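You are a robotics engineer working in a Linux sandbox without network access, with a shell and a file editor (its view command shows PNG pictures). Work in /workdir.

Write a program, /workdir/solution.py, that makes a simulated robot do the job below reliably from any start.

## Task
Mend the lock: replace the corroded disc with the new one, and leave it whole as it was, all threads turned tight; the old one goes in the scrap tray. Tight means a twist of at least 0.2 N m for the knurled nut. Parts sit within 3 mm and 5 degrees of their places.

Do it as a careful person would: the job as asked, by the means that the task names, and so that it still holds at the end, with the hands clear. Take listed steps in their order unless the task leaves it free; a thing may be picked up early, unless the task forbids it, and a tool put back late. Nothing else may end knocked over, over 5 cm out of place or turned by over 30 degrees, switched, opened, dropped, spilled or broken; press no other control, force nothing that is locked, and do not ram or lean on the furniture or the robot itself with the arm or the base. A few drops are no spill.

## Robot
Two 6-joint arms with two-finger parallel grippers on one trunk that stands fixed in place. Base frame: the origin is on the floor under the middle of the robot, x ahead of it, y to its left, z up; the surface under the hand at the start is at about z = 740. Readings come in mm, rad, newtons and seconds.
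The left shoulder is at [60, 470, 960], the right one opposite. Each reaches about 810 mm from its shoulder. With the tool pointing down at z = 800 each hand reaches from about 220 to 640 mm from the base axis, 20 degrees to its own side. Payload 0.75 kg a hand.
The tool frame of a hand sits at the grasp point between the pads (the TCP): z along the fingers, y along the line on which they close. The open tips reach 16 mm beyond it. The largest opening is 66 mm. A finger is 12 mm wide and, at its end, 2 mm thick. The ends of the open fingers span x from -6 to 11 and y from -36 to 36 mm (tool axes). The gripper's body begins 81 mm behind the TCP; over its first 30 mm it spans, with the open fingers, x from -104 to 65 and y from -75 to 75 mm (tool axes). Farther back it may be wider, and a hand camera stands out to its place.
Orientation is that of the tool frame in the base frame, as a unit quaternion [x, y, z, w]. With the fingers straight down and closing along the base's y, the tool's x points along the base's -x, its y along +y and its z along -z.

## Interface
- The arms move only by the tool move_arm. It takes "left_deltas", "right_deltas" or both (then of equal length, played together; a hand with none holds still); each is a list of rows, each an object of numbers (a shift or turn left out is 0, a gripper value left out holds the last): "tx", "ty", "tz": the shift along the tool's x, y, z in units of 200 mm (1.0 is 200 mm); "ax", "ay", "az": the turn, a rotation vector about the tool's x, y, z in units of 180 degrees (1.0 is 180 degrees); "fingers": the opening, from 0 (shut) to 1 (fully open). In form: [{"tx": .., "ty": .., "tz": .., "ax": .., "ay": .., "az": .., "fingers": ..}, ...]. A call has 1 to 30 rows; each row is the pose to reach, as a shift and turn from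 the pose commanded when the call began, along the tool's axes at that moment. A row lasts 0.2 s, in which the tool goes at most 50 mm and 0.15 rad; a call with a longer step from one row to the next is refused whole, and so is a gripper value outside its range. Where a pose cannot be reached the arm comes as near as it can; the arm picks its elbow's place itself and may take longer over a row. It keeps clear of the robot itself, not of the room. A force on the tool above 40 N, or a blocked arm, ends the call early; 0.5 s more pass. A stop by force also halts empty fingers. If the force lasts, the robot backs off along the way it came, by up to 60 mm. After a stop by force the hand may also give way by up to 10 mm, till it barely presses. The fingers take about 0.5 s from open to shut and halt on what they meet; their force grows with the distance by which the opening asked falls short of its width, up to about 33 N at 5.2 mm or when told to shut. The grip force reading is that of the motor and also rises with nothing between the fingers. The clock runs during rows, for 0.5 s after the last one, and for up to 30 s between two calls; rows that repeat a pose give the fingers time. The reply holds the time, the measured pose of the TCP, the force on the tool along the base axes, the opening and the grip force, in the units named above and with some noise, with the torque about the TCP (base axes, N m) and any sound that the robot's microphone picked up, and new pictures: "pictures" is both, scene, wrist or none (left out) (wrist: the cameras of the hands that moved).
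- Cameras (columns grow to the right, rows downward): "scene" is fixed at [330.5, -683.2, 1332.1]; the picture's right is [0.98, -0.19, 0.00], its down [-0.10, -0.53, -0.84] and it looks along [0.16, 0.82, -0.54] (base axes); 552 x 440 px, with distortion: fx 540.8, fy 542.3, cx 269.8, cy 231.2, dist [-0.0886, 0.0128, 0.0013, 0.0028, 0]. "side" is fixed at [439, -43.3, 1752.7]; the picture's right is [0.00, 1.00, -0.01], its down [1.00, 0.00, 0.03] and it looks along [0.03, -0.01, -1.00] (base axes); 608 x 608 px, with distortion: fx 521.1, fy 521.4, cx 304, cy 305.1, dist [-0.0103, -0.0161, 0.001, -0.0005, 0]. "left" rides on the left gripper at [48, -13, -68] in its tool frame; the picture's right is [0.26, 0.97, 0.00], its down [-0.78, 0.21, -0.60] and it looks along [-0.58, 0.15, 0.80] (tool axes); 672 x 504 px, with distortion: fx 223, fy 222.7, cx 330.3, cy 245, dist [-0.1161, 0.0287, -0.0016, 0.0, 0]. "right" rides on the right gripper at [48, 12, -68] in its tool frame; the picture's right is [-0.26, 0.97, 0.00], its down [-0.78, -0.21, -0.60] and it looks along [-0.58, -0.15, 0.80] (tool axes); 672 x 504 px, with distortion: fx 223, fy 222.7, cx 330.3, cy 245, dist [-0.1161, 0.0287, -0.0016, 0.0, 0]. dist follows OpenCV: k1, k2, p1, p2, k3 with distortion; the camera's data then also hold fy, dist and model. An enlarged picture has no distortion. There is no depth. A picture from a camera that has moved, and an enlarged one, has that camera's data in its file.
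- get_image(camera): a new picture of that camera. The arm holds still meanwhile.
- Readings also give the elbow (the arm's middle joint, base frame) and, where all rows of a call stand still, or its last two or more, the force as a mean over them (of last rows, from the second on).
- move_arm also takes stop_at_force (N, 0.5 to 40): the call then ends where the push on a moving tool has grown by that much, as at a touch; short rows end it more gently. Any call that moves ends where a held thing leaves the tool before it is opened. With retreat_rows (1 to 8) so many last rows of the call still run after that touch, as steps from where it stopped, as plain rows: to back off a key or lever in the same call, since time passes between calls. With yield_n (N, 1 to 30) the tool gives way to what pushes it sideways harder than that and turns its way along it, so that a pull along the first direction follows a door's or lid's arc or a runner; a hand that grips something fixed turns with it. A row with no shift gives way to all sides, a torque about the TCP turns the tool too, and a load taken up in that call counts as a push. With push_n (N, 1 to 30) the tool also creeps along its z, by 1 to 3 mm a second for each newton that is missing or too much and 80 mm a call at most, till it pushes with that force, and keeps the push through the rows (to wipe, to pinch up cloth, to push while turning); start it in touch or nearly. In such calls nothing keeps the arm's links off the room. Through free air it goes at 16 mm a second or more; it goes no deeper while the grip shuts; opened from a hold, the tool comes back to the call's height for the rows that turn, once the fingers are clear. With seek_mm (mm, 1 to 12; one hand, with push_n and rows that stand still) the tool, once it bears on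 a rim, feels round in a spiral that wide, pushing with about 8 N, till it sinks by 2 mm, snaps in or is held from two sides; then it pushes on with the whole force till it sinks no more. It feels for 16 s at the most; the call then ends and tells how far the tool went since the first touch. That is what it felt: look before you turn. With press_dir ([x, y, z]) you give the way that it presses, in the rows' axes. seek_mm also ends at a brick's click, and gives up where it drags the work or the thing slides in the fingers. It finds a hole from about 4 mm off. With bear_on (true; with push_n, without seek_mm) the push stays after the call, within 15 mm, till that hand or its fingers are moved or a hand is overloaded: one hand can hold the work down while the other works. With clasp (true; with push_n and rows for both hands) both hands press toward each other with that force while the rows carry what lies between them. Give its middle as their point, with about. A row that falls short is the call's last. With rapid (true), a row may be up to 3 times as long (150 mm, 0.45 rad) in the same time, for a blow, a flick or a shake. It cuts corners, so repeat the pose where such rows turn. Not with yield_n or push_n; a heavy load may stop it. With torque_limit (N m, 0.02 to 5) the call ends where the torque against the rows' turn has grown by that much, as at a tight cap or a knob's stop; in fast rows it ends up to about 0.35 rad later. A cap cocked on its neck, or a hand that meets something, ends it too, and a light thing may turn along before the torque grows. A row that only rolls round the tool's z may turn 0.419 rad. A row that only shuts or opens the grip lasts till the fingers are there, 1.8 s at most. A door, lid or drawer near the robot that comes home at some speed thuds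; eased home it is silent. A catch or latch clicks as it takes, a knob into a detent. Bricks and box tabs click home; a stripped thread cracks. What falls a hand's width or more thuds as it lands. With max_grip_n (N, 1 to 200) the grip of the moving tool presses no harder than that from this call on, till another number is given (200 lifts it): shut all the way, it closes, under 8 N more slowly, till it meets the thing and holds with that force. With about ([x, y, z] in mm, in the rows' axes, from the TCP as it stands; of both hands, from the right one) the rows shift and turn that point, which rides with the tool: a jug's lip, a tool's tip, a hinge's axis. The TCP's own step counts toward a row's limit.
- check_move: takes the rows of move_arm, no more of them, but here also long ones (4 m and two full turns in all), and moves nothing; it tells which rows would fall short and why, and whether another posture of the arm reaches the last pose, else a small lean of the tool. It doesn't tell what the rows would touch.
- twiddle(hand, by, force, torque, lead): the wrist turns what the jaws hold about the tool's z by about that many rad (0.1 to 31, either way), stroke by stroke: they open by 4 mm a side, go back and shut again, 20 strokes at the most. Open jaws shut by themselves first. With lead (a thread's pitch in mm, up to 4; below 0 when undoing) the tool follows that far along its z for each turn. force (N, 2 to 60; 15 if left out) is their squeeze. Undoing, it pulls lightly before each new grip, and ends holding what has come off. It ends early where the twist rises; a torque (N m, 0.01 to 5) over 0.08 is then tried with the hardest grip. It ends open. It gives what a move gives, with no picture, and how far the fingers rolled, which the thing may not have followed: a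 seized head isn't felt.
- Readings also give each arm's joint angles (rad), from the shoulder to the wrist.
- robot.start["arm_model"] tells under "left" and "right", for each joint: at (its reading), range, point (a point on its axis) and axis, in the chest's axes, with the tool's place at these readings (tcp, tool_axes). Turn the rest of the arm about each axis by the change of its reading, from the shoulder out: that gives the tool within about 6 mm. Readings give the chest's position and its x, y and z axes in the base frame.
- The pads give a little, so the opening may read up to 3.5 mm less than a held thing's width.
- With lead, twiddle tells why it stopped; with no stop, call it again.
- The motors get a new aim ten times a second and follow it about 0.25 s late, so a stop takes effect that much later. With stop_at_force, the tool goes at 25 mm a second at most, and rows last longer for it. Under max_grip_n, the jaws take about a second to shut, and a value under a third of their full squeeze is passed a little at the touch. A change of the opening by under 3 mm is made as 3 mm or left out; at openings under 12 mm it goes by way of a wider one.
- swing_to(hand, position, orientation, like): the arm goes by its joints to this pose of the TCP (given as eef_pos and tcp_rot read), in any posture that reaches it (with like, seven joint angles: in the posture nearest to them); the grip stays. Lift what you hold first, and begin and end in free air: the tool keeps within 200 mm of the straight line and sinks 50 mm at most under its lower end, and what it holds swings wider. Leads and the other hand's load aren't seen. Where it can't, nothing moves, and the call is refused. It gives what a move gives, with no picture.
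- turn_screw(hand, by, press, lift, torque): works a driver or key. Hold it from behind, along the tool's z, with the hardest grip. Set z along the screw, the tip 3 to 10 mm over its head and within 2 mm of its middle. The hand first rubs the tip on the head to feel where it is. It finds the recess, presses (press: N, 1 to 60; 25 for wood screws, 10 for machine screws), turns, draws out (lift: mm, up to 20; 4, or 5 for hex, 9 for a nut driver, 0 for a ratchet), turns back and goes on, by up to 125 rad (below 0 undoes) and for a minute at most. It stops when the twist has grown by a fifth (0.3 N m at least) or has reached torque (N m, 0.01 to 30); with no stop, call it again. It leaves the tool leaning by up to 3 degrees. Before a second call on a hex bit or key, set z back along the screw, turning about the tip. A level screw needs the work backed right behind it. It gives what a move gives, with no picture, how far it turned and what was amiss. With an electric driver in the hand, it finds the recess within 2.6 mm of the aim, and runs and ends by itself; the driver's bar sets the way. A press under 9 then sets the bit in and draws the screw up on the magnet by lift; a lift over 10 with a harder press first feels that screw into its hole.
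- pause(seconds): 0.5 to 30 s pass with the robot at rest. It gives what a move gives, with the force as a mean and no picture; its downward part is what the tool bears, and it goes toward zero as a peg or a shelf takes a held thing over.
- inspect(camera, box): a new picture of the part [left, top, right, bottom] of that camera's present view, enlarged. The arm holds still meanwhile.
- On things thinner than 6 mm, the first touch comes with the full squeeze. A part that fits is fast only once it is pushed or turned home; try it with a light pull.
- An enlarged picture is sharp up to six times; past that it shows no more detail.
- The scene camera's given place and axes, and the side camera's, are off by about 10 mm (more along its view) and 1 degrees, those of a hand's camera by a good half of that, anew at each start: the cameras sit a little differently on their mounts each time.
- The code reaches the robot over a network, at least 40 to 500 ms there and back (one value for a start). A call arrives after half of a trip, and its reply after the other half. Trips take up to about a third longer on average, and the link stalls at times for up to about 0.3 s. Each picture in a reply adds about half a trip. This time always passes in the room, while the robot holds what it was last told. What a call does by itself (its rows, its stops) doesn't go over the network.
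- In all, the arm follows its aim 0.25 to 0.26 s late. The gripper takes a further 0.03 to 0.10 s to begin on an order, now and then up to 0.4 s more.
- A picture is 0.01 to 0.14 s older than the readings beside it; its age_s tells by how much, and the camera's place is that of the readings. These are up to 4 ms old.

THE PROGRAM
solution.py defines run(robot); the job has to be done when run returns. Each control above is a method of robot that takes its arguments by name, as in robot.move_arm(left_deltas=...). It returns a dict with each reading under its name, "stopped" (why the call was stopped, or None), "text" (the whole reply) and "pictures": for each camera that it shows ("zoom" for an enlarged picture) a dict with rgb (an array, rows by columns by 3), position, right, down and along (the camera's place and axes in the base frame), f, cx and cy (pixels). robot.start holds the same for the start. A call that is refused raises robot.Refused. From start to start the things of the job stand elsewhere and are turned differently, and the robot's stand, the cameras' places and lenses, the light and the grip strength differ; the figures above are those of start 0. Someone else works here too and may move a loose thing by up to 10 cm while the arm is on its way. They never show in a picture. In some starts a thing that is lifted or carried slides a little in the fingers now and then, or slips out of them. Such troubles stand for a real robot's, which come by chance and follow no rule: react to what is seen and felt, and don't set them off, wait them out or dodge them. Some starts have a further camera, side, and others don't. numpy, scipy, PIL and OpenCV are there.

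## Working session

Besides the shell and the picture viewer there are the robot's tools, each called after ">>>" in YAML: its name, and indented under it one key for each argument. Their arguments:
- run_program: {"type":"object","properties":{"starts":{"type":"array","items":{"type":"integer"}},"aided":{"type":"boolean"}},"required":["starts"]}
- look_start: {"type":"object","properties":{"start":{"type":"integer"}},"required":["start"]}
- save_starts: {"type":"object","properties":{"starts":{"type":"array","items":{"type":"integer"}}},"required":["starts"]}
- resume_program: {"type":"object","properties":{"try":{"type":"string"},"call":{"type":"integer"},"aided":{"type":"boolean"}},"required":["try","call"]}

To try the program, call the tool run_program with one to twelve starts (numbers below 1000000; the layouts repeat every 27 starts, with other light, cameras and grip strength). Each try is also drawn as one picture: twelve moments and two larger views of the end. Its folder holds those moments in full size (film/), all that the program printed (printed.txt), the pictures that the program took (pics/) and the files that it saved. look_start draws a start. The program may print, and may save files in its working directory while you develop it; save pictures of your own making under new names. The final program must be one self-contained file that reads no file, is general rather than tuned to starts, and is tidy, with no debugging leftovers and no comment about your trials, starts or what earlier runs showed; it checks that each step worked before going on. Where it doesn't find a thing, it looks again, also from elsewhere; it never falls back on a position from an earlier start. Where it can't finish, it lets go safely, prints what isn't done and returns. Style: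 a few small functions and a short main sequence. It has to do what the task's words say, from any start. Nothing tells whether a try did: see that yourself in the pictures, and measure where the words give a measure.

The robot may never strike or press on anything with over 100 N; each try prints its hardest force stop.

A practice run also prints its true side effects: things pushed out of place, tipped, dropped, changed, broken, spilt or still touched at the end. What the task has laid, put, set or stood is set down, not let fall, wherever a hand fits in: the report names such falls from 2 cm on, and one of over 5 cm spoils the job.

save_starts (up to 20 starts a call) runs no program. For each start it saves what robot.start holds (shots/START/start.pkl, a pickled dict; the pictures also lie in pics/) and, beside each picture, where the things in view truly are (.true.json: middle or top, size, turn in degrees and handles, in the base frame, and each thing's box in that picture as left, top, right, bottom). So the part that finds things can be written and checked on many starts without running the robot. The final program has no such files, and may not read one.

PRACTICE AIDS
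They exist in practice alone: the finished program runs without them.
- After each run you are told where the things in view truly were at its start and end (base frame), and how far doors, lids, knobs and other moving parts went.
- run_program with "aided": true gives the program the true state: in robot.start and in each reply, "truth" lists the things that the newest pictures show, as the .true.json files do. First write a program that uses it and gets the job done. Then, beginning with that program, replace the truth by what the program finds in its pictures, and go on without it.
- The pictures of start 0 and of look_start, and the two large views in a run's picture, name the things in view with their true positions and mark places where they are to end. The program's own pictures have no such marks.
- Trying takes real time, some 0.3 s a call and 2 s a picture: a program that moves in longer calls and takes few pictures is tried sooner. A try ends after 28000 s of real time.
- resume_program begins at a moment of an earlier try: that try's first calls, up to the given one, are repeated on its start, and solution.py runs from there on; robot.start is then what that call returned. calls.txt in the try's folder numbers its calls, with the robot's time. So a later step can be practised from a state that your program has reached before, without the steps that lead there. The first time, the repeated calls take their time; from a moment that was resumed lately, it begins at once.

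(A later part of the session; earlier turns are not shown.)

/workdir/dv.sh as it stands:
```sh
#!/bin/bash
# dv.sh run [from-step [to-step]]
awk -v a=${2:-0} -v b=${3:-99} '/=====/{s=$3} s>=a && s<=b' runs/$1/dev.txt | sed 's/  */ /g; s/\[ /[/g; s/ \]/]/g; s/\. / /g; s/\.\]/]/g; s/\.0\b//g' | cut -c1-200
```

>>> run_program:
  starts: [220,221,222,223,224,225,226,227,228,229,230,231]
  aided: true

```text
start 220: the program ran to its end; ended at 1581 s after 1065 calls; force stops 3, the hardest at 47 N; side effects: none; picture: runs/030_start220/film.png
truly, at the start (base frame, mm): disc middle [294.0, -137.0, 746.0], turned -87.0 degrees; lock cover middle [467.0, 22.0, 781.0], turned -90.0 degrees; knurled nut middle [467.0, -52.0, 797.0], turned -90.0 degrees; lock knob middle [467.0, 95.0, 799.0], turned -90.0 degrees; lock knob middle [467.0, 49.0, 799.0], turned -90.0 degrees; lock knob middle [467.0, 3.0, 799.0], turned -90.0 degrees; scrap top [474.0, 341.0, 744.0], turned -120.0 degrees; scrap tray middle [474.0, 341.0, 751.0], turned -120.0 degrees
truly, at the end (base frame, mm): disc middle [467.0, 95.0, 779.0], turned -90.0 degrees; disc middle [468.0, 49.0, 779.0], turned -89.0 degrees; disc middle [467.0, 3.0, 779.0], turned -90.0 degrees; lock cover middle [467.0, 22.0, 781.0], turned -90.0 degrees; knurled nut middle [467.0, -52.0, 797.0], turned 90.0 degrees; lock knob middle [467.0, 94.0, 799.0], turned -88.0 degrees; lock knob middle [467.0, 49.0, 799.0], turned -89.0 degrees; lock knob middle [467.0, 3.0, 799.0], turned -92.0 degrees; corroded disc middle [479.0, 344.0, 750.0], turned -38.0 degrees; scrap top [474.0, 341.0, 744.0], turned -120.0 degrees; scrap tray middle [474.0, 341.0, 751.0], turned -120.0 degrees
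The lock is mended.

start 221: the program ran to its end; ended at 481 s after 269 calls; force stops 0; side effects: none; picture: runs/030_start221/film.png
truly, at the start (base frame, mm): disc middle [553.0, 17.0, 746.0], turned -146.0 degrees; lock cover middle [467.0, 22.0, 781.0], turned -90.0 degrees; knurled nut middle [467.0, -52.0, 797.0], turned -90.0 degrees; lock knob middle [467.0, 95.0, 799.0], turned -90.0 degrees; lock knob middle [467.0, 49.0, 799.0], turned -90.0 degrees; lock knob middle [467.0, 3.0, 799.0], turned -90.0 degrees; scrap top [411.0, 283.0, 744.0], turned -126.0 degrees; scrap tray middle [411.0, 283.0, 751.0], turned -126.0 degrees
truly, at the end (base frame, mm): disc middle [467.0, 95.0, 779.0], turned -90.0 degrees; disc middle [553.0, 17.0, 746.0], turned -146.0 degrees; disc middle [467.0, 3.0, 779.0], turned -90.0 degrees; lock cover middle [320.0, 12.0, 749.0], turned -51.0 degrees; knurled nut middle [325.0, -230.0, 747.0], turned 124.0 degrees; lock knob middle [327.0, 183.0, 748.0], turned -91.0 degrees; lock knob middle [329.0, 110.0, 748.0], turned -92.0 degrees; lock knob middle [510.0, 227.0, 748.0], turned -50.0 degrees; corroded disc middle [412.0, 279.0, 750.0], turned -101.0 degrees; scrap top [411.0, 283.0, 744.0], turned -126.0 degrees; scrap tray middle [411.0, 283.0, 751.0], turned -126.0 degrees
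Gave up: no hand gets at the new disc. Not done: put on the new disc; put on the cover; screw the nut tight; press on knob 1; press on knob 2; press on knob 3.

start 222: the program ran to its end; ended at 1169 s after 772 calls; force stops 0; side effects: none; picture: runs/030_start222/film.png
truly, at the start (base frame, mm): disc middle [329.0, -19.0, 746.0], turned -92.0 degrees; lock cover middle [467.0, 73.0, 781.0], turned -90.0 degrees; knurled nut middle [467.0, -1.0, 797.0], turned -90.0 degrees; lock knob middle [467.0, 145.0, 799.0], turned -90.0 degrees; lock knob middle [467.0, 99.0, 799.0], turned -90.0 degrees; lock knob middle [467.0, 53.0, 799.0], turned -90.0 degrees; scrap top [413.0, 360.0, 744.0], turned -115.0 degrees; scrap tray middle [413.0, 360.0, 751.0], turned -115.0 degrees
truly, at the end (base frame, mm): disc middle [467.0, 99.0, 779.0], turned -91.0 degrees; lock cover middle [467.0, 72.0, 781.0], turned -90.0 degrees; knurled nut middle [467.0, -1.0, 797.0], turned 58.0 degrees; lock knob middle [467.0, 145.0, 799.0], turned -88.0 degrees; lock knob middle [467.0, 99.0, 799.0], turned -89.0 degrees; lock knob middle [467.0, 53.0, 799.0], turned -88.0 degrees; corroded disc middle [415.0, 362.0, 750.0], turned -66.0 degrees; scrap top [413.0, 360.0, 744.0], turned -115.0 degrees; scrap tray middle [413.0, 360.0, 751.0], turned -115.0 degrees
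The lock is mended.

start 223: the program ran to its end; ended at 1380 s after 699 calls; force stops 0; side effects: none; picture: runs/030_start223/film.png
truly, at the start (base frame, mm): disc middle [458.0, -182.0, 746.0], turned -117.0 degrees; lock cover middle [467.0, 23.0, 781.0], turned -90.0 degrees; knurled nut middle [467.0, -51.0, 797.0], turned -90.0 degrees; lock knob middle [467.0, 95.0, 799.0], turned -90.0 degrees; lock knob middle [467.0, 49.0, 799.0], turned -90.0 degrees; lock knob middle [467.0, 3.0, 799.0], turned -90.0 degrees; scrap top [440.0, 276.0, 744.0], turned -55.0 degrees; scrap tray middle [440.0, 276.0, 751.0], turned -55.0 degrees
truly, at the end (base frame, mm): disc middle [467.0, 95.0, 779.0], turned -90.0 degrees; disc middle [467.0, 48.0, 779.0], turned -90.0 degrees; disc middle [467.0, 3.0, 779.0], turned -90.0 degrees; lock cover middle [467.0, 23.0, 781.0], turned -90.0 degrees; knurled nut middle [467.0, -51.0, 797.0], turned 78.0 degrees; lock knob middle [467.0, 95.0, 799.0], turned -89.0 degrees; lock knob middle [467.0, 49.0, 799.0], turned -87.0 degrees; lock knob middle [467.0, 3.0, 799.0], turned -87.0 degrees; corroded disc middle [444.0, 274.0, 750.0], turned -85.0 degrees; scrap top [440.0, 276.0, 744.0], turned -55.0 degrees; scrap tray middle [440.0, 276.0, 751.0], turned -55.0 degrees
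The lock is mended.

start 224: the program ran to its end; ended at 1506 s after 827 calls; force stops 1, the hardest at 41 N; side effects: none; picture: runs/030_start224/film.png
truly, at the start (base frame, mm): disc middle [559.0, 113.0, 746.0], turned -176.0 degrees; lock cover middle [467.0, 22.0, 781.0], turned -90.0 degrees; knurled nut middle [467.0, -52.0, 797.0], turned -90.0 degrees; lock knob middle [467.0, 95.0, 799.0], turned -90.0 degrees; lock knob middle [467.0, 49.0, 799.0], turned -90.0 degrees; lock knob middle [467.0, 3.0, 799.0], turned -90.0 degrees; scrap top [385.0, 306.0, 744.0], turned -76.0 degrees; scrap tray middle [385.0, 306.0, 751.0], turned -76.0 degrees
truly, at the end (base frame, mm): disc middle [467.0, 49.0, 779.0], turned -90.0 degrees; lock cover middle [467.0, 23.0, 781.0], turned -90.0 degrees; knurled nut middle [467.0, -52.0, 797.0], turned 76.0 degrees; lock knob middle [467.0, 95.0, 799.0], turned -88.0 degrees; lock knob middle [467.0, 49.0, 799.0], turned -89.0 degrees; lock knob middle [467.0, 3.0, 799.0], turned -88.0 degrees; corroded disc middle [384.0, 303.0, 750.0], turned 3.0 degrees; scrap top [385.0, 306.0, 744.0], turned -76.0 degrees; scrap tray middle [385.0, 306.0, 751.0], turned -76.0 degrees
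The lock is mended.

start 225: the program ran to its end; ended at 1289 s after 784 calls; force stops 0; side effects: none; picture: runs/030_start225/film.png
truly, at the start (base frame, mm): disc middle [267.0, -39.0, 746.0], turned 79.0 degrees; lock cover middle [467.0, 22.0, 781.0], turned -90.0 degrees; knurled nut middle [467.0, -52.0, 797.0], turned -90.0 degrees; lock knob middle [467.0, 95.0, 799.0], turned -90.0 degrees; lock knob middle [467.0, 49.0, 799.0], turned -90.0 degrees; lock knob middle [467.0, 3.0, 799.0], turned -90.0 degrees; scrap top [448.0, 292.0, 744.0], turned -89.0 degrees; scrap tray middle [448.0, 292.0, 751.0], turned -89.0 degrees; leaflet middle [692.0, 148.0, 873.0], turned -108.0 degrees
truly, at the end (base frame, mm): disc middle [467.0, 95.0, 779.0], turned -90.0 degrees; disc middle [467.0, 49.0, 779.0], turned -91.0 degrees; disc middle [467.0, 3.0, 779.0], turned -90.0 degrees; lock cover middle [468.0, 22.0, 781.0], turned -90.0 degrees; knurled nut middle [467.0, -52.0, 797.0], turned 69.0 degrees; lock knob middle [467.0, 95.0, 799.0], turned -89.0 degrees; lock knob middle [467.0, 49.0, 799.0], turned -88.0 degrees; lock knob middle [467.0, 3.0, 799.0], turned -87.0 degrees; corroded disc middle [452.0, 290.0, 750.0], turned -28.0 degrees; scrap top [449.0, 292.0, 744.0], turned -89.0 degrees; scrap tray middle [449.0, 292.0, 751.0], turned -89.0 degrees
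The lock is mended.

start 226: the program ran to its end; ended at 1187 s after 670 calls; force stops 0; side effects: none; picture: runs/030_start226/film.png
truly, at the start (base frame, mm): disc middle [295.0, 94.0, 746.0], turned -15.0 degrees; lock cover middle [467.0, 23.0, 781.0], turned -90.0 degrees; knurled nut middle [467.0, -51.0, 797.0], turned -90.0 degrees; lock knob middle [467.0, 95.0, 799.0], turned -90.0 degrees; lock knob middle [467.0, 49.0, 799.0], turned -90.0 degrees; lock knob middle [467.0, 3.0, 799.0], turned -90.0 degrees; scrap top [429.0, 310.0, 744.0], turned -58.0 degrees; scrap tray middle [429.0, 310.0, 751.0], turned -58.0 degrees
truly, at the end (base frame, mm): disc middle [467.0, 95.0, 779.0], turned -90.0 degrees; disc middle [467.0, 49.0, 779.0], turned -90.0 degrees; disc middle [467.0, 3.0, 779.0], turned -90.0 degrees; lock cover middle [467.0, 22.0, 781.0], turned -90.0 degrees; knurled nut middle [467.0, -51.0, 797.0], turned 79.0 degrees; lock knob middle [467.0, 95.0, 799.0], turned -91.0 degrees; lock knob middle [467.0, 49.0, 799.0], turned -88.0 degrees; lock knob middle [467.0, 3.0, 799.0], turned -89.0 degrees; corroded disc middle [428.0, 311.0, 750.0], turned -77.0 degrees; scrap top [429.0, 310.0, 744.0], turned -58.0 degrees; scrap tray middle [429.0, 310.0, 751.0], turned -58.0 degrees
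The lock is mended.

start 227: the program ran to its end; ended at 777 s after 450 calls; force stops 0; side effects: none; picture: runs/030_start227/film.png
truly, at the start (base frame, mm): disc middle [421.0, -192.0, 746.0], turned -147.0 degrees; lock cover middle [467.0, 22.0, 781.0], turned -90.0 degrees; knurled nut middle [467.0, -52.0, 797.0], turned -90.0 degrees; lock knob middle [467.0, 95.0, 799.0], turned -90.0 degrees; lock knob middle [467.0, 49.0, 799.0], turned -90.0 degrees; lock knob middle [467.0, 3.0, 799.0], turned -90.0 degrees; scrap top [427.0, 288.0, 744.0], turned -104.0 degrees; scrap tray middle [427.0, 288.0, 751.0], turned -104.0 degrees; leaflet middle [699.0, 138.0, 873.0], turned -106.0 degrees
truly, at the end (base frame, mm): disc middle [467.0, 48.0, 779.0], turned -90.0 degrees; lock cover middle [467.0, 22.0, 781.0], turned -90.0 degrees; knurled nut middle [461.0, -36.0, 797.0], turned 75.0 degrees; lock knob middle [327.0, 192.0, 748.0], turned -90.0 degrees; lock knob middle [313.0, 120.0, 748.0], turned -88.0 degrees; lock knob middle [362.0, 59.0, 748.0], turned -88.0 degrees; corroded disc middle [428.0, 285.0, 750.0], turned -72.0 degrees; scrap top [427.0, 288.0, 744.0], turned -104.0 degrees; scrap tray middle [427.0, 288.0, 751.0], turned -104.0 degrees
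Gave up: no hand gets at the nut. Not done: screw the nut tight; press on knob 1; press on knob 2; press on knob 3.

start 228: the program ran to its end; ended at 1242 s after 679 calls; force stops 0; side effects: none; picture: runs/030_start228/film.png
truly, at the start (base frame, mm): disc middle [564.0, -82.0, 746.0], turned 159.0 degrees; lock cover middle [467.0, 22.0, 781.0], turned -90.0 degrees; knurled nut middle [467.0, -52.0, 797.0], turned -90.0 degrees; lock knob middle [467.0, 95.0, 799.0], turned -90.0 degrees; lock knob middle [467.0, 49.0, 799.0], turned -90.0 degrees; lock knob middle [467.0, 3.0, 799.0], turned -90.0 degrees; scrap top [374.0, 270.0, 744.0], turned -74.0 degrees; scrap tray middle [374.0, 270.0, 751.0], turned -74.0 degrees
truly, at the end (base frame, mm): disc middle [467.0, 95.0, 779.0], turned -90.0 degrees; disc middle [467.0, 48.0, 779.0], turned -89.0 degrees; disc middle [467.0, 3.0, 779.0], turned -90.0 degrees; lock cover middle [467.0, 23.0, 781.0], turned -90.0 degrees; knurled nut middle [467.0, -52.0, 797.0], turned 81.0 degrees; lock knob middle [467.0, 95.0, 799.0], turned -88.0 degrees; lock knob middle [467.0, 49.0, 799.0], turned -88.0 degrees; lock knob middle [467.0, 2.0, 799.0], turned -94.0 degrees; corroded disc middle [380.0, 271.0, 750.0], turned -100.0 degrees; scrap top [374.0, 270.0, 744.0], turned -74.0 degrees; scrap tray middle [374.0, 270.0, 751.0], turned -74.0 degrees
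The lock is mended.

start 229: the program ran to its end; ended at 1382 s after 743 calls; force stops 0; side effects: none; picture: runs/030_start229/film.png
truly, at the start (base frame, mm): disc middle [289.0, -123.0, 746.0], turned 163.0 degrees; lock cover middle [467.0, 22.0, 781.0], turned -90.0 degrees; knurled nut middle [467.0, -52.0, 797.0], turned -90.0 degrees; lock knob middle [467.0, 95.0, 799.0], turned -90.0 degrees; lock knob middle [467.0, 49.0, 799.0], turned -90.0 degrees; lock knob middle [467.0, 3.0, 799.0], turned -90.0 degrees; scrap top [508.0, 335.0, 744.0], turned -91.0 degrees; scrap tray middle [508.0, 335.0, 751.0], turned -91.0 degrees
truly, at the end (base frame, mm): disc middle [467.0, 95.0, 779.0], turned -90.0 degrees; disc middle [467.0, 49.0, 779.0], turned -90.0 degrees; disc middle [467.0, 3.0, 779.0], turned -90.0 degrees; lock cover middle [467.0, 22.0, 781.0], turned -90.0 degrees; knurled nut middle [467.0, -52.0, 797.0], turned 76.0 degrees; lock knob middle [467.0, 94.0, 799.0], turned -90.0 degrees; lock knob middle [467.0, 49.0, 799.0], turned -88.0 degrees; lock knob middle [467.0, 2.0, 799.0], turned -92.0 degrees; corroded disc middle [509.0, 334.0, 750.0], turned -43.0 degrees; scrap top [508.0, 335.0, 744.0], turned -91.0 degrees; scrap tray middle [508.0, 335.0, 751.0], turned -91.0 degrees
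The lock is mended.

start 230: the program ran to its end; ended at 1181 s after 723 calls; force stops 0; side effects: none; picture: runs/030_start230/film.png
truly, at the start (base frame, mm): disc middle [422.0, -163.0, 746.0], turned 141.0 degrees; lock cover middle [467.0, 22.0, 781.0], turned -90.0 degrees; knurled nut middle [467.0, -52.0, 797.0], turned -90.0 degrees; lock knob middle [467.0, 95.0, 799.0], turned -90.0 degrees; lock knob middle [467.0, 49.0, 799.0], turned -90.0 degrees; lock knob middle [467.0, 3.0, 799.0], turned -90.0 degrees; scrap top [532.0, 271.0, 744.0], turned -114.0 degrees; scrap tray middle [532.0, 271.0, 751.0], turned -114.0 degrees
truly, at the end (base frame, mm): disc middle [467.0, 95.0, 779.0], turned -90.0 degrees; disc middle [467.0, 49.0, 779.0], turned -90.0 degrees; disc middle [467.0, 3.0, 779.0], turned -90.0 degrees; lock cover middle [468.0, 22.0, 781.0], turned -90.0 degrees; knurled nut middle [467.0, -52.0, 797.0], turned 82.0 degrees; lock knob middle [467.0, 95.0, 799.0], turned -89.0 degrees; lock knob middle [467.0, 49.0, 799.0], turned -88.0 degrees; lock knob middle [467.0, 3.0, 799.0], turned -89.0 degrees; corroded disc middle [538.0, 272.0, 750.0], turned -45.0 degrees; scrap top [533.0, 271.0, 744.0], turned -114.0 degrees; scrap tray middle [533.0, 271.0, 751.0], turned -114.0 degrees
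The lock is mended.

start 231: the program ran to its end; ended at 1859 s after 1167 calls; force stops 2, the hardest at 44 N; side effects: none; picture: runs/030_start231/film.png
truly, at the start (base frame, mm): disc middle [545.0, -141.0, 746.0], turned 14.0 degrees; lock cover middle [467.0, 22.0, 781.0], turned -90.0 degrees; knurled nut middle [467.0, -52.0, 797.0], turned -90.0 degrees; lock knob middle [467.0, 95.0, 799.0], turned -90.0 degrees; lock knob middle [467.0, 49.0, 799.0], turned -90.0 degrees; lock knob middle [467.0, 3.0, 799.0], turned -90.0 degrees; scrap top [440.0, 270.0, 744.0], turned -52.0 degrees; scrap tray middle [440.0, 270.0, 751.0], turned -52.0 degrees; leaflet middle [733.0, -3.0, 873.0], turned -74.0 degrees
truly, at the end (base frame, mm): disc middle [467.0, 48.0, 779.0], turned -90.0 degrees; lock cover middle [468.0, 22.0, 781.0], turned -90.0 degrees; knurled nut middle [467.0, -52.0, 797.0], turned -146.0 degrees; lock knob middle [467.0, 95.0, 799.0], turned -89.0 degrees; lock knob middle [467.0, 49.0, 799.0], turned -88.0 degrees; lock knob middle [467.0, 3.0, 799.0], turned -87.0 degrees; corroded disc middle [440.0, 268.0, 750.0], turned -74.0 degrees; scrap top [440.0, 270.0, 744.0], turned -52.0 degrees; scrap tray middle [440.0, 270.0, 751.0], turned -52.0 degrees
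The lock is mended.
```

```bash
cd /workdir && cp -r src bak/src_030 && for r in runs/030_*; do echo "== $r"; grep -E "TROUBLE|!!.*(stopped|thud|crack)|TAKEN" $r/dev.txt | sed 's/  */ /g' | cut -c1-210 | uniq -f1 | head -20; done
```

```text
== runs/030_start220
[680] !! right t 1098.0 [464.8 -0.6 791.5] F [2.3 2.8 3.2] w 22.3 stopped in row 2 (right hand): the force on the tool passed its limit at 44 N (the readings are from after the stop); the commanded pose is now 
[680] TROUBLE the right arm was stopped: stopped in row 2 (right hand): the force on the tool passed its limit at 44 N (the readings are from after the stop); the commanded pose is now the measured one
[742] !! right t 1180.4 [466.6 1.2 792.1] F [2.7 3.1 2. ] w 22.3 stopped in row 2 (right hand): the force on the tool passed its limit at 47 N (the readings are from after the stop); the commanded pose is now t
[742] TROUBLE the right arm was stopped: stopped in row 2 (right hand): the force on the tool passed its limit at 47 N (the readings are from after the stop); the commanded pose is now the measured one
[811] !! right t 1269.0 [465.3 -0.5 792.1] F [1.5 0.8 3.6] w 22.5 stopped in row 2 (right hand): the force on the tool passed its limit at 43 N (the readings are from after the stop); the commanded pose is now 
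[811] TROUBLE the right arm was stopped: stopped in row 2 (right hand): the force on the tool passed its limit at 43 N (the readings are from after the stop); the commanded pose is now the measured one
[876] TROUBLE the knob does not sit right
== runs/030_start221
[253] TROUBLE no hand gets at the new disc
== runs/030_start222
[703] TROUBLE the knob does not sit right
== runs/030_start223
== runs/030_start224
[688] TROUBLE the knob does not sit right
[755] !! left t 1392.3 [461.1 5.9 791. ] F [-2.8 2.5 0. ] w 22.1 stopped in row 2 (left hand): the force on the tool passed its limit at 41 N (the readings are from after the stop); the commanded pose is now th
[755] TROUBLE the left arm was stopped: stopped in row 2 (left hand): the force on the tool passed its limit at 41 N (the readings are from after the stop); the commanded pose is now the measured one
== runs/030_start225
== runs/030_start226
== runs/030_start227
[375] !! right t 635.3 [468.3 -52.4 801.8] F [-4.4 -3.3 -0.4] w 10.4 stopped in row 4 (right hand): the held thing left the tool; the commanded pose is now the measured one []
[375] TROUBLE the right arm was stopped: stopped in row 4 (right hand): the held thing left the tool; the commanded pose is now the measured one
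[399] TROUBLE no hand gets at the nut
== runs/030_start228
== runs/030_start229
== runs/030_start230
== runs/030_start231
[183] !! right t 383.6 [ 314. -238.1 817. ] F [ 0. -0.6 1.8] w 0.0 stopped in row 5 (right hand): the held thing left the tool; the commanded pose is now the measured one []
[183] TROUBLE the right arm was stopped: stopped in row 5 (right hand): the held thing left the tool; the commanded pose is now the measured one
[330] !! right t 643.0 [ 543.5 -143.5 769.4] F [-0.2 -0.8 -2.7] w 0.0 stopped in row 8 (right hand): the held thing left the tool; the commanded pose is now the measured one []
[330] TROUBLE the right arm was stopped: stopped in row 8 (right hand): the held thing left the tool; the commanded pose is now the measured one
[874] !! left t 1469.0 [463.3 4.7 791.2] F [-2.1 3.9 -1.1] w 22.3 stopped in row 2 (left hand): the force on the tool passed its limit at 40 N (the readings are from after the stop); the commanded pose is now t
[874] TROUBLE the left arm was stopped: stopped in row 2 (left hand): the force on the tool passed its limit at 40 N (the readings are from after the stop); the commanded pose is now the measured one
[975] TROUBLE the knob does not sit right
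[1098] !! left t 1763.1 [463.8 4.5 791.3] F [-3.9 4.2 -0.9] w 22.3 stopped in row 2 (left hand): the force on the tool passed its limit at 44 N (the readings are from after the stop); the commanded pose is now 
[1098] TROUBLE the left arm was stopped: stopped in row 2 (left hand): the force on the tool passed its limit at 44 N (the readings are from after the stop); the commanded pose is now the measured one
```

```bash
cd /workdir && for r in runs/030_*; do echo "== $r $(grep ===== $r/dev.txt | awk '{for(i=1;i<=NF;i++) if($i=="t") printf "%s:%d ", $3, $(i+1)}')"; grep -E "CHECK" $r/dev.txt | sed 's/  */ /g' | cut -c1-100 | awk '{printf "%s | ", $0} END {print ""}' | sed 's/CHECK //g; s/True//g'; grep tighten $r/dev.txt | tail -7 | awk '{printf "%s/%s/%s ", $3,$5,$(NF-1)} END {print NR}'; done
```

```text
== runs/030_start220 0:0 1:0 2:0 3:62 4:93 5:139 6:388 7:429 8:0 9:0 10:0 11:0 12:0 13:0 14:0 
[312] new disc  [0.5 0. 0.1] 0.8 False | [343] cover  [-0. 0.1 0.2] 0.1 False | [542] nut  [-0.1 -0.1 -0. ] 0.0 False | [580] knob  [-0.3 0.1 -0.1] 1.5  | [625] knob  [-0.3 0.1 -0.3] 0.5  | [876] knob  [-0.1 0.1 -0.4] -6.4  | [959] knob  [-0. 0.1 -0.4] -10.6  | [1057] knob  [-0. 0.1 -0.4] -1.2  | 
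0.18/25.0/y94.0 0.2/25.0/y93.0 0.25/25.0/y92.0 0.25/25.0/y92.0 0.3/25.0/y91.0 0.31/25.0/y91.0 0.3/25.0/y90.0 7
== runs/030_start221 0:0 1:0 2:0 3:59 4:89 5:122 6:365 7:411 8:0 9:0 

0
== runs/030_start222 0:0 1:0 2:0 3:63 4:95 5:129 6:405 7:440 8:0 9:0 10:0 11:0 12:0 13:0 14:0 
[325] new disc  [-0.1 0.5 0.3] -0.4 False | [355] cover  [ 0.1 -0.1 -0.1] -0.0 False | [591] nut  [-1.3 -0. 0.9] 0.1 False | [627] knob  [0.1 0.2 0.2] 1.5  | [663] knob  [ 0.3 0.1 -0.5] 0.8  | [703] knob  [ 0. 0.2 -0.4] 11.8  | [766] knob  [-0. 0.1 -0.7] 2.0  | 
0.18/25.1/y63.0 0.25/25.1/y62.0 0.18/25.1/y62.0 0.27/25.1/y61.0 0.28/24.9/y60.0 0.3/24.9/y59.0 0.32/24.9/y58.0 7
== runs/030_start223 0:0 1:0 2:0 3:80 4:122 5:164 6:436 7:487 8:0 9:0 10:0 11:0 12:0 13:0 14:0 
[352] new disc  [ 0.4 -0.2 0.3] 0.2 False | [381] cover  [ 0.1 -0. 0.1] 0.0 False | [528] nut  [-0.8 -0. 0.9] -0.0 False | [576] knob  [-0.2 0.1 -0.2] 1.0  | [612] knob  [-0.2 0.1 0.1] 2.4  | [693] knob  [ 0.1 -0. -0.3] 2.2  | 
0.03/25.2/y91.0 0.04/25.0/y89.0 0.16/25.0/y86.0 0.21/25.0/y84.0 0.29/25.0/y82.0 0.3/25.2/y80.0 0.39/25.2/y78.0 7
== runs/030_start224 0:0 1:0 2:0 3:75 4:114 5:154 6:420 7:474 8:0 9:0 10:0 11:0 12:0 13:0 14:0 
[331] new disc  [-0.3 0.4 0.4] -0.2 False | [360] cover  [-0. 0. 0.1] 0.0 False | [554] nut  [ 0.1 -0.1 0.3] -0.2 False | [594] knob  [-0. 0.1 -0.2] 2.4  | [628] knob  [ 0. 0. -0.2] 0.5  | [688] knob  [ 0. -0. -0.2] 4.4  | [821] knob  [ 0. -0.1 -0.1] 1.0  | 
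0.25/24.8/y82.0 0.24/24.8/y82.0 0.29/24.8/y81.0 0.27/24.8/y80.0 0.36/24.8/y79.0 0.38/25.0/y78.0 0.36/25.0/y77.0 7
== runs/030_start225 0:0 1:0 2:0 3:67 4:101 5:135 6:385 7:435 8:0 9:0 10:0 11:0 12:0 13:0 14:0 
[318] new disc  [-0. 0.4 0.4] -0.5 False | [349] cover  [-0.1 0.1 0.2] 0.1 False | [587] nut  [-0.6 -0.3 0.5] 0.1 False | [644] knob  [-0.5 0.6 0.3] 0.8  | [744] knob  [-0.1 0.6 -0.5] 1.1  | [778] knob  [-0.4 0.7 -0.5] 2.1  | 
0.17/24.8/y76.0 0.2/24.8/y75.0 0.24/24.8/y74.0 0.25/24.8/y73.0 0.29/24.8/y72.0 0.31/24.8/y71.0 0.36/24.8/y70.0 7
== runs/030_start226 0:0 1:0 2:0 3:73 4:107 5:144 6:400 7:453 8:0 9:0 10:0 11:0 12:0 13:0 14:0 
[317] new disc  [-0.3 0.3 0.4] 0.3 False | [347] cover  [ 0.1 -0.1 0. ] 0.0 False | [506] nut  [-0.6 0.2 0.6] 0.6 False | [570] knob  [-0.4 0.3 -0.7] -1.5 False | [616] knob  [ 0.1 0. -0.6] 1.1  | [664] knob  [ 0.1 -0.1 -0.3] -0.6  | 
0.07/25.0/y92.0 0.11/25.0/y89.0 0.16/25.0/y87.0 0.22/25.0/y84.0 0.3/25.0/y82.0 0.35/25.0/y80.0 0.46/25.2/y79.0 7
== runs/030_start227 0:0 1:0 2:0 3:60 4:89 5:119 6:356 7:399 8:0 9:0 10:0 11:0 
[312] new disc  [ 0.1 -0.6 -0. ] 0.4 False | [344] cover  [ 0. -0. 0.1] 0.0 False | 
0
== runs/030_start228 0:0 1:0 2:0 3:70 4:105 5:153 6:420 7:465 8:0 9:0 10:0 11:0 12:0 13:0 14:0 
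[323] new disc  [ 0.3 -0.1 0.2] 0.6 False | [352] cover  [-0. 0.1 0.1] 0.0 False | [548] nut  [ 0.2 -0.7 1. ] 0.0 False | [586] knob  [ 0.1 -0.4 -0.2] 1.5  | [622] knob  [ 0. -0.1 0.2] 1.2  | [671] knob  [-0.1 0.1 -0.3] -2.9  | 
0.16/25.0/y88.0 0.18/25.0/y87.0 0.25/25.0/y86.0 0.26/25.0/y85.0 0.28/25.0/y83.0 0.29/25.0/y83.0 0.33/25.0/y81.0 7
== runs/030_start229 0:0 1:0 2:0 3:78 4:119 5:168 6:433 7:483 8:0 9:0 10:0 11:0 12:0 13:0 14:0 
[322] new disc  [-0.3 0.4 0.4] 0.2 False | [370] cover  [0. 0.1 0. ] 0.0 False | [546] nut  [-1. 0.4 0.7] -0.2 False | [656] knob  [-0.2 0.7 -0.1] 0.3  | [691] knob  [-0.3 0.7 -0.5] 1.9  | [735] knob  [-0.3 0.1 0. ] -1.0  | 
0.08/24.9/y88.0 0.14/24.9/y86.0 0.19/24.9/y84.0 0.24/24.9/y82.0 0.34/25.2/y80.0 0.39/25.2/y78.0 0.44/25.2/y77.0 7
== runs/030_start230 0:0 1:0 2:0 3:69 4:103 5:142 6:387 7:433 8:0 9:0 10:0 11:0 12:0 13:0 14:0 
[340] new disc  [-0.1 0.1 0.2] -0.2 False | [371] cover  [-0. 0.2 0.2] 0.1 False | [567] nut  [-0.5 0.2 -0.1] 0.1 False | [632] knob  [-0.4 0.5 -1.4] 0.3  | [670] knob  [-0.4 0.2 -1.2] 1.7  | [717] knob  [-0.5 0.8 -0.7] 0.6  | 
0.22/25.1/y89.0 0.24/25.1/y88.0 0.26/25.1/y87.0 0.27/25.1/y86.0 0.31/25.1/y85.0 0.39/25.1/y83.0 0.4/25.1/y82.0 7
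== runs/030_start231 0:0 1:0 2:0 3:67 4:100 5:133 6:528 7:574 8:0 9:0 10:0 11:0 12:0 13:0 14:0 
[408] new disc  [-0.2 0. 0.1] 0.1 False | [439] cover  [-0. 0.1 0. ] 0.0 False | [699] nut  [-1.4 0.5 0.9] -0.3 False | [756] knob  [-0.5 0.6 -0.5] 0.6  | [801] knob  [-0.6 0.7 -0.7] 1.7  | [975] knob  [-0.5 0.7 -0.7] 6.6  | [1039] knob  [-0.5 0.8 -0.6] 8.6  | [1161] knob  [-0.6 0.8 -0.6] 2.0  | 
0.21/25.1/y-138.0 0.18/25.1/y-140.0 0.26/25.1/y-141.0 0.22/25.1/y-142.0 0.31/25.1/y-144.0 0.32/25.1/y-145.0 0.36/25.1/y-146.0 7
```

```bash
cd /workdir && for r in runs/030_*; do grep tighten $r/dev.txt | tail -32 | awk '{printf "%s/%s ", $3*100,substr($(NF-1),2)+0} END {print ""}'; done; ./dv.sh 030_start220 14 14 | grep -v sight | head -150
```

```text
8/125 0/123 6/120 5/119 3/116 8/114 6/112 4/111 6/109 9/107 3/106 6/104 7/103 6/102 3/101 9/100 7/99 14/98 13/97 12/96 18/96 12/95 18/95 -9/94 20/94 18/94 20/93 25/92 25/92 30/91 31/91 30/90 

-1/104 1/101 2/98 2/95 3/92 1/89 3/86 3/83 5/81 7/79 8/76 7/74 7/72 8/71 9/69 12/67 17/67 19/66 16/64 20/64 20/63 21/63 25/62 8/63 16/63 18/63 25/62 18/62 27/61 28/60 30/59 32/58 
6/160 1/158 3/156 5/153 3/151 6/148 5/146 3/143 -2/140 7/137 6/134 5/131 6/128 8/125 9/122 -1/119 2/116 1/112 3/109 3/109 3/106 3/103 4/100 -1/97 4/94 3/91 4/89 16/86 21/84 29/82 30/80 39/78 
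6/110 5/107 8/106 6/103 7/102 12/100 4/99 7/97 10/96 4/94 4/93 -1/92 5/91 10/91 11/90 10/89 12/88 11/87 12/87 15/85 1/85 13/85 17/84 18/84 26/83 25/82 24/82 29/81 27/80 36/79 38/78 36/77 
5/99 7/98 7/96 6/95 2/94 4/93 9/91 4/91 2/89 4/88 9/88 6/87 5/86 7/85 3/84 -5/84 5/84 1/83 5/82 5/81 4/81 8/80 14/79 8/78 11/77 17/76 20/75 24/74 25/73 29/72 31/71 36/70 
5/161 5/159 4/157 7/155 4/152 3/150 2/147 3/144 3/141 2/138 3/135 2/132 3/129 4/125 5/123 3/120 2/117 -1/113 2/110 6/107 -4/107 2/104 5/101 3/98 2/95 7/92 11/89 16/87 22/84 30/82 35/80 46/79 

4/111 2/109 5/108 7/107 -1/105 4/103 4/102 7/101 7/100 1/99 10/98 8/97 6/96 4/96 3/95 5/94 10/94 5/94 6/93 7/92 9/92 9/91 6/90 15/89 15/89 16/88 18/87 25/86 26/85 28/83 29/83 33/81 
4/159 8/156 6/154 4/152 2/149 5/146 6/144 2/141 3/137 8/134 7/131 4/128 5/125 2/122 2/119 6/116 5/112 4/110 -1/109 5/106 3/103 2/100 3/97 1/94 1/91 8/88 14/86 19/84 24/82 34/80 39/78 44/77 
4/112 2/110 6/109 4/107 6/106 1/104 6/103 2/102 7/101 7/99 7/99 7/98 5/97 8/96 3/95 8/94 7/94 3/94 11/94 9/93 9/92 15/92 12/91 20/90 20/90 22/89 24/88 26/87 27/86 31/85 39/83 40/82 
7/-75 6/-77 6/-79 7/-81 6/-83 3/-86 6/-89 4/-92 7/-94 4/-97 2/-100 2/-103 6/-106 2/-109 3/-113 3/-116 3/-118 1/-119 2/-121 3/-124 6/-127 7/-130 1/-132 2/-135 11/-137 21/-138 18/-140 26/-141 22/-142 31/-144 32/-145 36/-146 
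[625] ===== 14 press on knob 3 t None real 1289
[632] examine knob up 0.9 [-2.6 1.8 -1.4] [0.8 -0.2 -1.6] at [325.1 -227.9 737.3] -82.8 T[327 -232 748] z740 y-173 t0
[634] examine knob up 0.82 [-0.1 -0.6 -0.2] [0.3 -0.5 1.1] at [325 -228.5 737.1] -81.8 T[327 -232 748] z740 y-173 t0
[636] landed [0.2 -0.5 0.1]
[640] load knob 0.86 0.87 [0.4 -0.1 0.7] [0.3 -0.5 0.7] w 23.7
[647] load knob 0.93 0.84 [-0 -0.1 -0] [-0.1 -0.5 -0.5] w 23.7
[647] off seat [1.7 -0.3 25.5] [0 -1.4 -0.4] [0.8 1 1.6] T[468 2 825] z816 y-92 t1
[648] hover [0 0 0.7] [-4.6 -4.5 0.5]
[653] load knob 0.93 0.84 [-0.1 -0.1 0.1] [-0.4 0.2 -0.4] w 23.7
[653] off seat [1.4 0.2 8.4] [-0.1 -0.1 -0.3] [-6.5 -6.9 8] T[468 3 808] z799 y-92 t1
[657] load knob 0.91 0.84 [0.1 0.1 -0.1] [0.2 -0 0.4] w 23.7
[657] off seat [0.2 0.2 24.3] [0.4 -0.4 0.5] [1.9 1.7 2.2] T[467 2 824] z815 y-91 t1
[658] hover [1 1 1.4] [-2.2 -3 1]
[662] load knob 0.9 0.84 [-0.1 -0.1 0.1] [-0.3 0.1 -0.5] w 23.7
[662] off seat [0.7 0.3 7.5] [-0.1 -0 -0.7] [-3.2 -3.7 5.6] T[468 3 807] z798 y-92 t1
[666] load knob 0.91 0.84 [0.1 0.1 -0.1] [0.4 -0 0.8] w 23.7
[666] off seat [1.2 -0.7 23.8] [0.5 0.9 0.7] [0.8 0.8 1.6] T[468 2 824] z815 y-92 t1
[667] hover [1.3 -0.2 0.3] [1.8 1.9 2.3]
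[673] load knob 0.95 0.84 [-0.2 -0.1 0.2] [-0.4 0.3 -0.8] w 23.7
[673] off seat [-0.6 0.1 1.3] [0.1 -0.1 -1] [2.3 1.6 6.5] T[467 2 800] z792 y-92 t1
[674] press [3.9 4.4 13.4] False
[675] press [5.9 6.9 11.5] False
[676] press [8.8 10.5 11.3] False
[677] press [12.1 13.5 15.8] False
[678] press [11.2 13.1 20.8] False
[679] press [17.7 19.9 26] False
[680] !! right t 1098 [464.8 -0.6 791.5] F [2.3 2.8 3.2] w 22.3 stopped in row 2 (right hand): the force on the tool passed its limit at 44 N (the readings are from after the stop); the commanded pose
[680] TROUBLE the right arm was stopped: stopped in row 2 (right hand): the force on the tool passed its limit at 44 N (the readings are from after the stop); the commanded pose is now the measured on
[689] examine knob up 0.97 [-0.2 -0.2 -0.6] [0.1 -0.1 -19.5] at [469.6 2.4 790.3] -21.3 T[467 2 800] z792 y-112 t0
[692] landed [-0.9 -0.3 -0.3]
[696] load knob 0.94 0.85 [0.1 0.5 0.5] [0.4 0.3 3.3] w 23.1
[696] park knob 3.1 (array([328 , -240 , 738.7]), np.float64(-101))
[703] set down knob [0.1 -1.3 -1] [-1.6 -0.8 8.3]
[711] examine knob up 0.92 [0.7 0.1 -2.3] [0.5 0 -1.9] at [328.8 -241.2 736.4] -103.1 T[327 -244 748] z740 y167 t0
[713] examine knob up 0.87 [-0.4 0.4 0.5] [-0.3 -0.1 0.8] at [328.4 -240.8 736.8] -102.3 T[327 -244 748] z740 y167 t0
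[715] landed [-0.7 -3 -1.5]
[719] load knob 0.84 0.85 [0.5 -0.5 0.3] [-0.7 -0.1 0.2] w 23.7
[726] load knob 0.9 0.84 [-0.1 -0.1 0] [-0.3 -0.4 -0.8] w 23.7
[726] off seat [1 -0.5 25.8] [0.1 -1.4 -0.7] [1.3 1.3 1] T[468 2 825] z817 y-92 t1
[727] hover [-1 0 -1.8] [-6.7 -6 1.3]
[734] load knob 0.98 0.84 [-0.2 -0.1 0.1] [-0.1 0.3 -0.2] w 23.7
[734] off seat [-0.3 0.5 1.6] [0.2 1 -0.7] [-6 -6.8 7.6] T[467 3 800] z792 y-92 t1
[735] press [-3.5 -3.2 11.9] False
[736] press [-2.4 -2.4 13.9] False
[737] press [1.6 2.8 17] False
[738] press [5.9 5 17.8] False
[739] press [9.2 10.5 19.5] False
[740] press [8.2 9.7 28.4] False
[741] press [13.1 16.2 27.9] False
[742] !! right t 1180.4 [466.6 1.2 792.1] F [2.7 3.1 2] w 22.3 stopped in row 2 (right hand): the force on the tool passed its limit at 47 N (the readings are from after the stop); the commanded pose 
[742] TROUBLE the right arm was stopped: stopped in row 2 (right hand): the force on the tool passed its limit at 47 N (the readings are from after the stop); the commanded pose is now the measured on
[751] examine knob up 0.98 [-0.2 0.1 -0.7] [0.3 -0.2 -12.5] at [469.5 2.7 790.3] -14 T[467 3 800] z792 y-105 t0
[753] landed [-0.7 -1 -1.4]
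[757] load knob 0.94 0.85 [0.1 0.3 0] [0.1 1.1 0.8] w 23.1
[757] park knob 3.3 (array([328 , -240 , 738.7]), np.float64(-101))
[764] set down knob [0.4 -0.9 -1.1] [-1.3 0.9 7.3]
[772] examine knob up 0.89 [-2.3 0.3 -3.1] [-0.2 1.4 -0.8] at [326.2 -240.6 735.6] -102 T[327 -243 748] z740 y167 t0
[774] examine knob up 0.89 [0.9 0.3 0.4] [-0.7 1.7 0.5] at [327 -240.3 736] -101.4 T[327 -243 748] z740 y167 t0
[776] landed [-0.7 -1.1 -0.8]
[780] load knob 0.86 0.85 [1.1 -1.6 0.7] [-0.7 1.1 0.6] w 23.7
[787] load knob 0.92 0.84 [-0.1 -0.1 0] [-0.6 -0.6 -1.7] w 23.7
[787] off seat [0.9 0.6 25.6] [-0.5 -0.8 -1.7] [1.2 1.8 1.3] T[468 3 825] z817 y-93 t1
[788] hover [-0.4 -0.4 -1.3] [-2.3 -1.9 1.6]
[792] load knob 0.92 0.84 [-0 -0.1 0] [-0.2 -0.1 -0.4] w 23.7
[792] off seat [1.3 0.1 8.1] [-0.1 -0.1 -0.6] [-0.8 -0.9 5.9] T[468 3 808] z799 y-92 t1
[796] load knob 0.95 0.84 [0.1 0 -0] [-0.1 -0.1 -0.2] w 23.7
[796] off seat [1 -0.6 24.4] [0.1 0.8 0.1] [-0.7 0.3 0.1] T[468 2 824] z815 y-91 t1
[797] hover [0.7 0.1 1.5] [0.9 1.4 2.5]
[804] load knob 0.98 0.84 [-0.3 -0.1 0.2] [-0 0.6 -0.1] w 23.7
[804] off seat [-0.3 0.4 1.7] [0.7 0.5 -0.2] [-0.7 -1.2 8.9] T[467 3 800] z792 y-91 t0
[805] press [0.6 -0.8 14.1] False
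[806] press [0.9 2.5 17.2] False
[807] press [7.2 8.6 18.3] False
[808] press [8.3 10.1 16.1] False
[809] press [9.1 10.8 17.8] False
[810] press [16.2 17.7 24] False
[811] !! right t 1269 [465.3 -0.5 792.1] F [1.5 0.8 3.6] w 22.5 stopped in row 2 (right hand): the force on the tool passed its limit at 43 N (the readings are from after the stop); the commanded pose
[811] TROUBLE the right arm was stopped: stopped in row 2 (right hand): the force on the tool passed its limit at 43 N (the readings are from after the stop); the commanded pose is now the measured on
[820] examine knob up 0.98 [-0.3 0 -0.7] [0.1 0 -16] at [469.5 2.6 790.3] -17.1 T[467 2 800] z792 y-107 t0
[824] landed [-1.5 0.1 -2.4]
[828] load knob 0.93 0.85 [-0.1 0.1 1] [0.1 -0.9 1.2] w 22.3
[828] park knob 3.1 (array([328 , -228 , 738.7]), np.float64(59))
[835] set down knob [-1.5 -0.5 -0] [-1.2 -3.6 11.6]
[843] examine knob up 0.9 [-0.2 -1 -2.4] [-0.6 0.4 -1.2] at [326.3 -229.5 736.3] 58.1 T[323 -226 748] z740 y-32 t0
[845] examine knob up 0.84 [0.2 0.5 -0.1] [-0.2 0.5 0.3] at [326.5 -229 736.2] 58.4 T[323 -226 748] z740 y-32 t0
[846] landed [-0.8 -0.8 0.1]
[850] load knob 0.95 0.85 [-0.3 0.5 0.8] [0.1 0.3 -0.1] w 23.7
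[857] load knob 0.93 0.84 [-0.1 -0.1 0] [0.2 0 0.3] w 23.7
[857] off seat [0.2 0.9 26.1] [0.4 0.1 0.3] [0.8 1 2.1] T[467 3 826] z817 y-92 t1
[858] hover [0.1 -1.1 -1.5] [0.6 0.5 2.4]
[865] load knob 0.95 0.84 [-0.2 -0.1 0.2] [-0.3 0.5 -0.4] w 23.7
[865] off seat [-0.3 0.5 1.6] [0.1 1.1 -0.8] [-2.3 -1.2 8.7] T[467 3 800] z791 y-92 t1
[866] press [-0.5 -0.3 12.3] False
[867] press [-0.2 1 12.3] False
[868] press [9.2 10.4 20.2] False
[869] press [9 9.9 19.9] False
[870] !! right t 1347.2 [465.8 0.1 791.4] F [10.4 12.8 19.4] w 23.3 None ['heard: snap']
[870] press [10.4 12.8 19.4] True
[876] examine knob up 0.98 [-0.1 0.1 -1.7] [0.2 0.1 -5.6] at [469.6 2.7 789.3] -7.3 T[467 2 799] z791 y-98 t0
[876] CHECK knob True [-0.1 0.1 -0.4] -6.4 True
[876] TROUBLE the knob does not sit right
[884] examine knob up 0.98 [-0.1 0.1 -0.4] [0.3 0.2 0.2] at [469.7 2.7 789.3] -7.1 T[467 2 799] z791 y-98 t0
[887] landed [-0.2 -0.5 -0.6]
[889] !! right t 1368.8 [468.6 2.2 821.5] F [-0.5 -0.7 -1.7] w 22.9 None ['heard: pop']
[891] load knob 0.97 0.86 [2.1 2.9 -2.2] [2 -0.8 -4.6] w 22.9
[891] park knob 2.9 (array([328 , -216 , 738.7]), np.float64(-81))
[898] set down knob [0.5 -1.1 -0.5] [1.3 0.6 11.6]
[906] examine knob up 0.87 [-0.8 0.4 -1.7] [0.1 0.6 -0.8] at [327.7 -216.7 736.9] -82 T[328 -220 748] z740 y-172 t0
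[908] examine knob up 0.85 [0.2 0.2 -0.1] [-0.2 0.4 0.9] at [327.9 -216.5 736.9] -81.1 T[328 -220 748] z740 y-172 t0
[910] landed [-0 -0.4 -0.3]
[914] load knob 0.89 0.87 [0.7 -0.4 0.8] [-0.1 0.4 0.6] w 23.7
[921] load knob 0.98 0.84 [-0.1 -0.1 0] [-0.5 -0.2 -0.8] w 23.7
[921] off seat [0.7 -0.4 24.3] [-0 -1.1 -0.8] [0.6 1.3 2.3] T[467 2 824] z815 y-93 t1
[922] hover [-0 1.2 -0.2] [-4.6 -5.6 0.3]
[927] load knob 0.92 0.84 [-0.1 -0.1 0.1] [-0.5 0.2 -0.4] w 23.7
[927] off seat [1 1 8.1] [-0.3 0.1 -0.3] [-9.2 -8.4 7] T[468 3 808] z799 y-92 t1
[931] load knob 0.87 0.84 [0 0 -0.1] [-0.2 0.4 -0] w 23.7
[931] off seat [0.9 -1.4 24.1] [-0.1 0 0.4] [1.5 0.7 1.9] T[468 1 824] z815 y-91 t1
[932] hover [1 -0.5 -0.1] [2 1.8 1.7]
[936] load knob 0.87 0.84 [-0 -0.1 0] [-0.1 -0.1 -0.3] w 23.7
[936] off seat [1.8 -1 8.8] [-0.3 -0.2 -0.4] [-1 -3.9 8.1] T[469 1 808] z800 y-92 t1
[940] load knob 0.95 0.84 [0 0 -0] [-0 -0 -0.1] w 23.7
[940] off seat [-0.3 0 22.7] [0.2 -0.2 0.1] [0.9 1.5 2] T[467 2 821] z813 y-91 t1
[941] hover [0.1 0.4 0.5] [1.1 1.2 2]
[948] load knob 0.98 0.84 [-0.2 -0.1 0.1] [-0 0.4 0.1] w 23.7
[948] off seat [-0.1 0.4 1.3] [0.6 0.4 -0] [-0.3 -0.4 8.1] T[467 3 800] z792 y-91 t1
[949] press [0.2 0.1 13.1] False
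[950] press [3.1 2.7 18.3] False
[951] press [9.6 11.3 15.6] False
[952] press [7.6 9.3 16.8] False
[953] !! right t 1446.5 [465.8 -0.3 791.4] F [10.6 12.8 20.3] w 22.7 None ['heard: snap']
[953] press [10.6 12.8 20.3] True
[959] examine knob up 0.98 [-0 0.1 -1.7] [0.4 -0 -10.5] at [469.7 2.7 789.3] -11.5 T[467 2 799] z791 y-102 t0
[959] CHECK knob True [-0 0.1 -0.4] -10.6 True
[959] TROUBLE the knob does not sit right
[967] examine knob up 0.97 [-0.1 0.1 -0.4] [0.2 0 -0.3] at [469.7 2.7 789.3] -11.8 T[467 2 799] z791 y-102 t0
[969] landed [0.4 0.1 0.5]
[971] !! right t 1467.2 [470 4.8 828.6] F [2.7 4.3 -2.7] w 23.1 None ['heard: pop']
[972] load knob 0.97 0.86 [-0.1 0.1 0.6] [0.9 0.3 1.6] w 23.1
[972] park knob 2.9 (array([328 , -216 , 738.7]), np.float64(-81))
[979] set down knob [-0.4 -0.9 -1] [-2.1 -0.9 10.2]
[987] examine knob up 0.87 [-0.7 0.4 -1.8] [0.1 0.6 -2.4] at [326.9 -216.5 736.9] -83.3 T[327 -220 748] z740 y-174 t0
[989] examine knob up 0.85 [0.3 -0 0] [-0.3 0.5 0.9] at [327.1 -216.5 736.9] -82.5 T[327 -220 748] z740 y-174 t0
[990] landed [-0.9 -2 -0.6]
[994] load knob 0.85 0.87 [0.9 -0.5 0.9] [-0.2 0.3 0.2] w 23.7
[1001] load knob 0.9 0.84 [-0 -0.1 0] [-0.5 -0.6 -1.2] w 23.7
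[1001] off seat [0.8 -0.7 25.2] [-0.3 -1.3 -1.1] [1 1.2 1.5] T[468 2 825] z816 y-93 t1
[1002] hover [0.8 1 0.8] [-6 -5.5 1.7]
[1007] load knob 0.95 0.84 [-0 -0 0] [-0.2 -0.1 -0.3] w 23.7
[1007] off seat [2.8 2.5 9.3] [0.4 -0.1 0] [-3.5 -3 6.5] T[470 5 809] z800 y-92 t0
```

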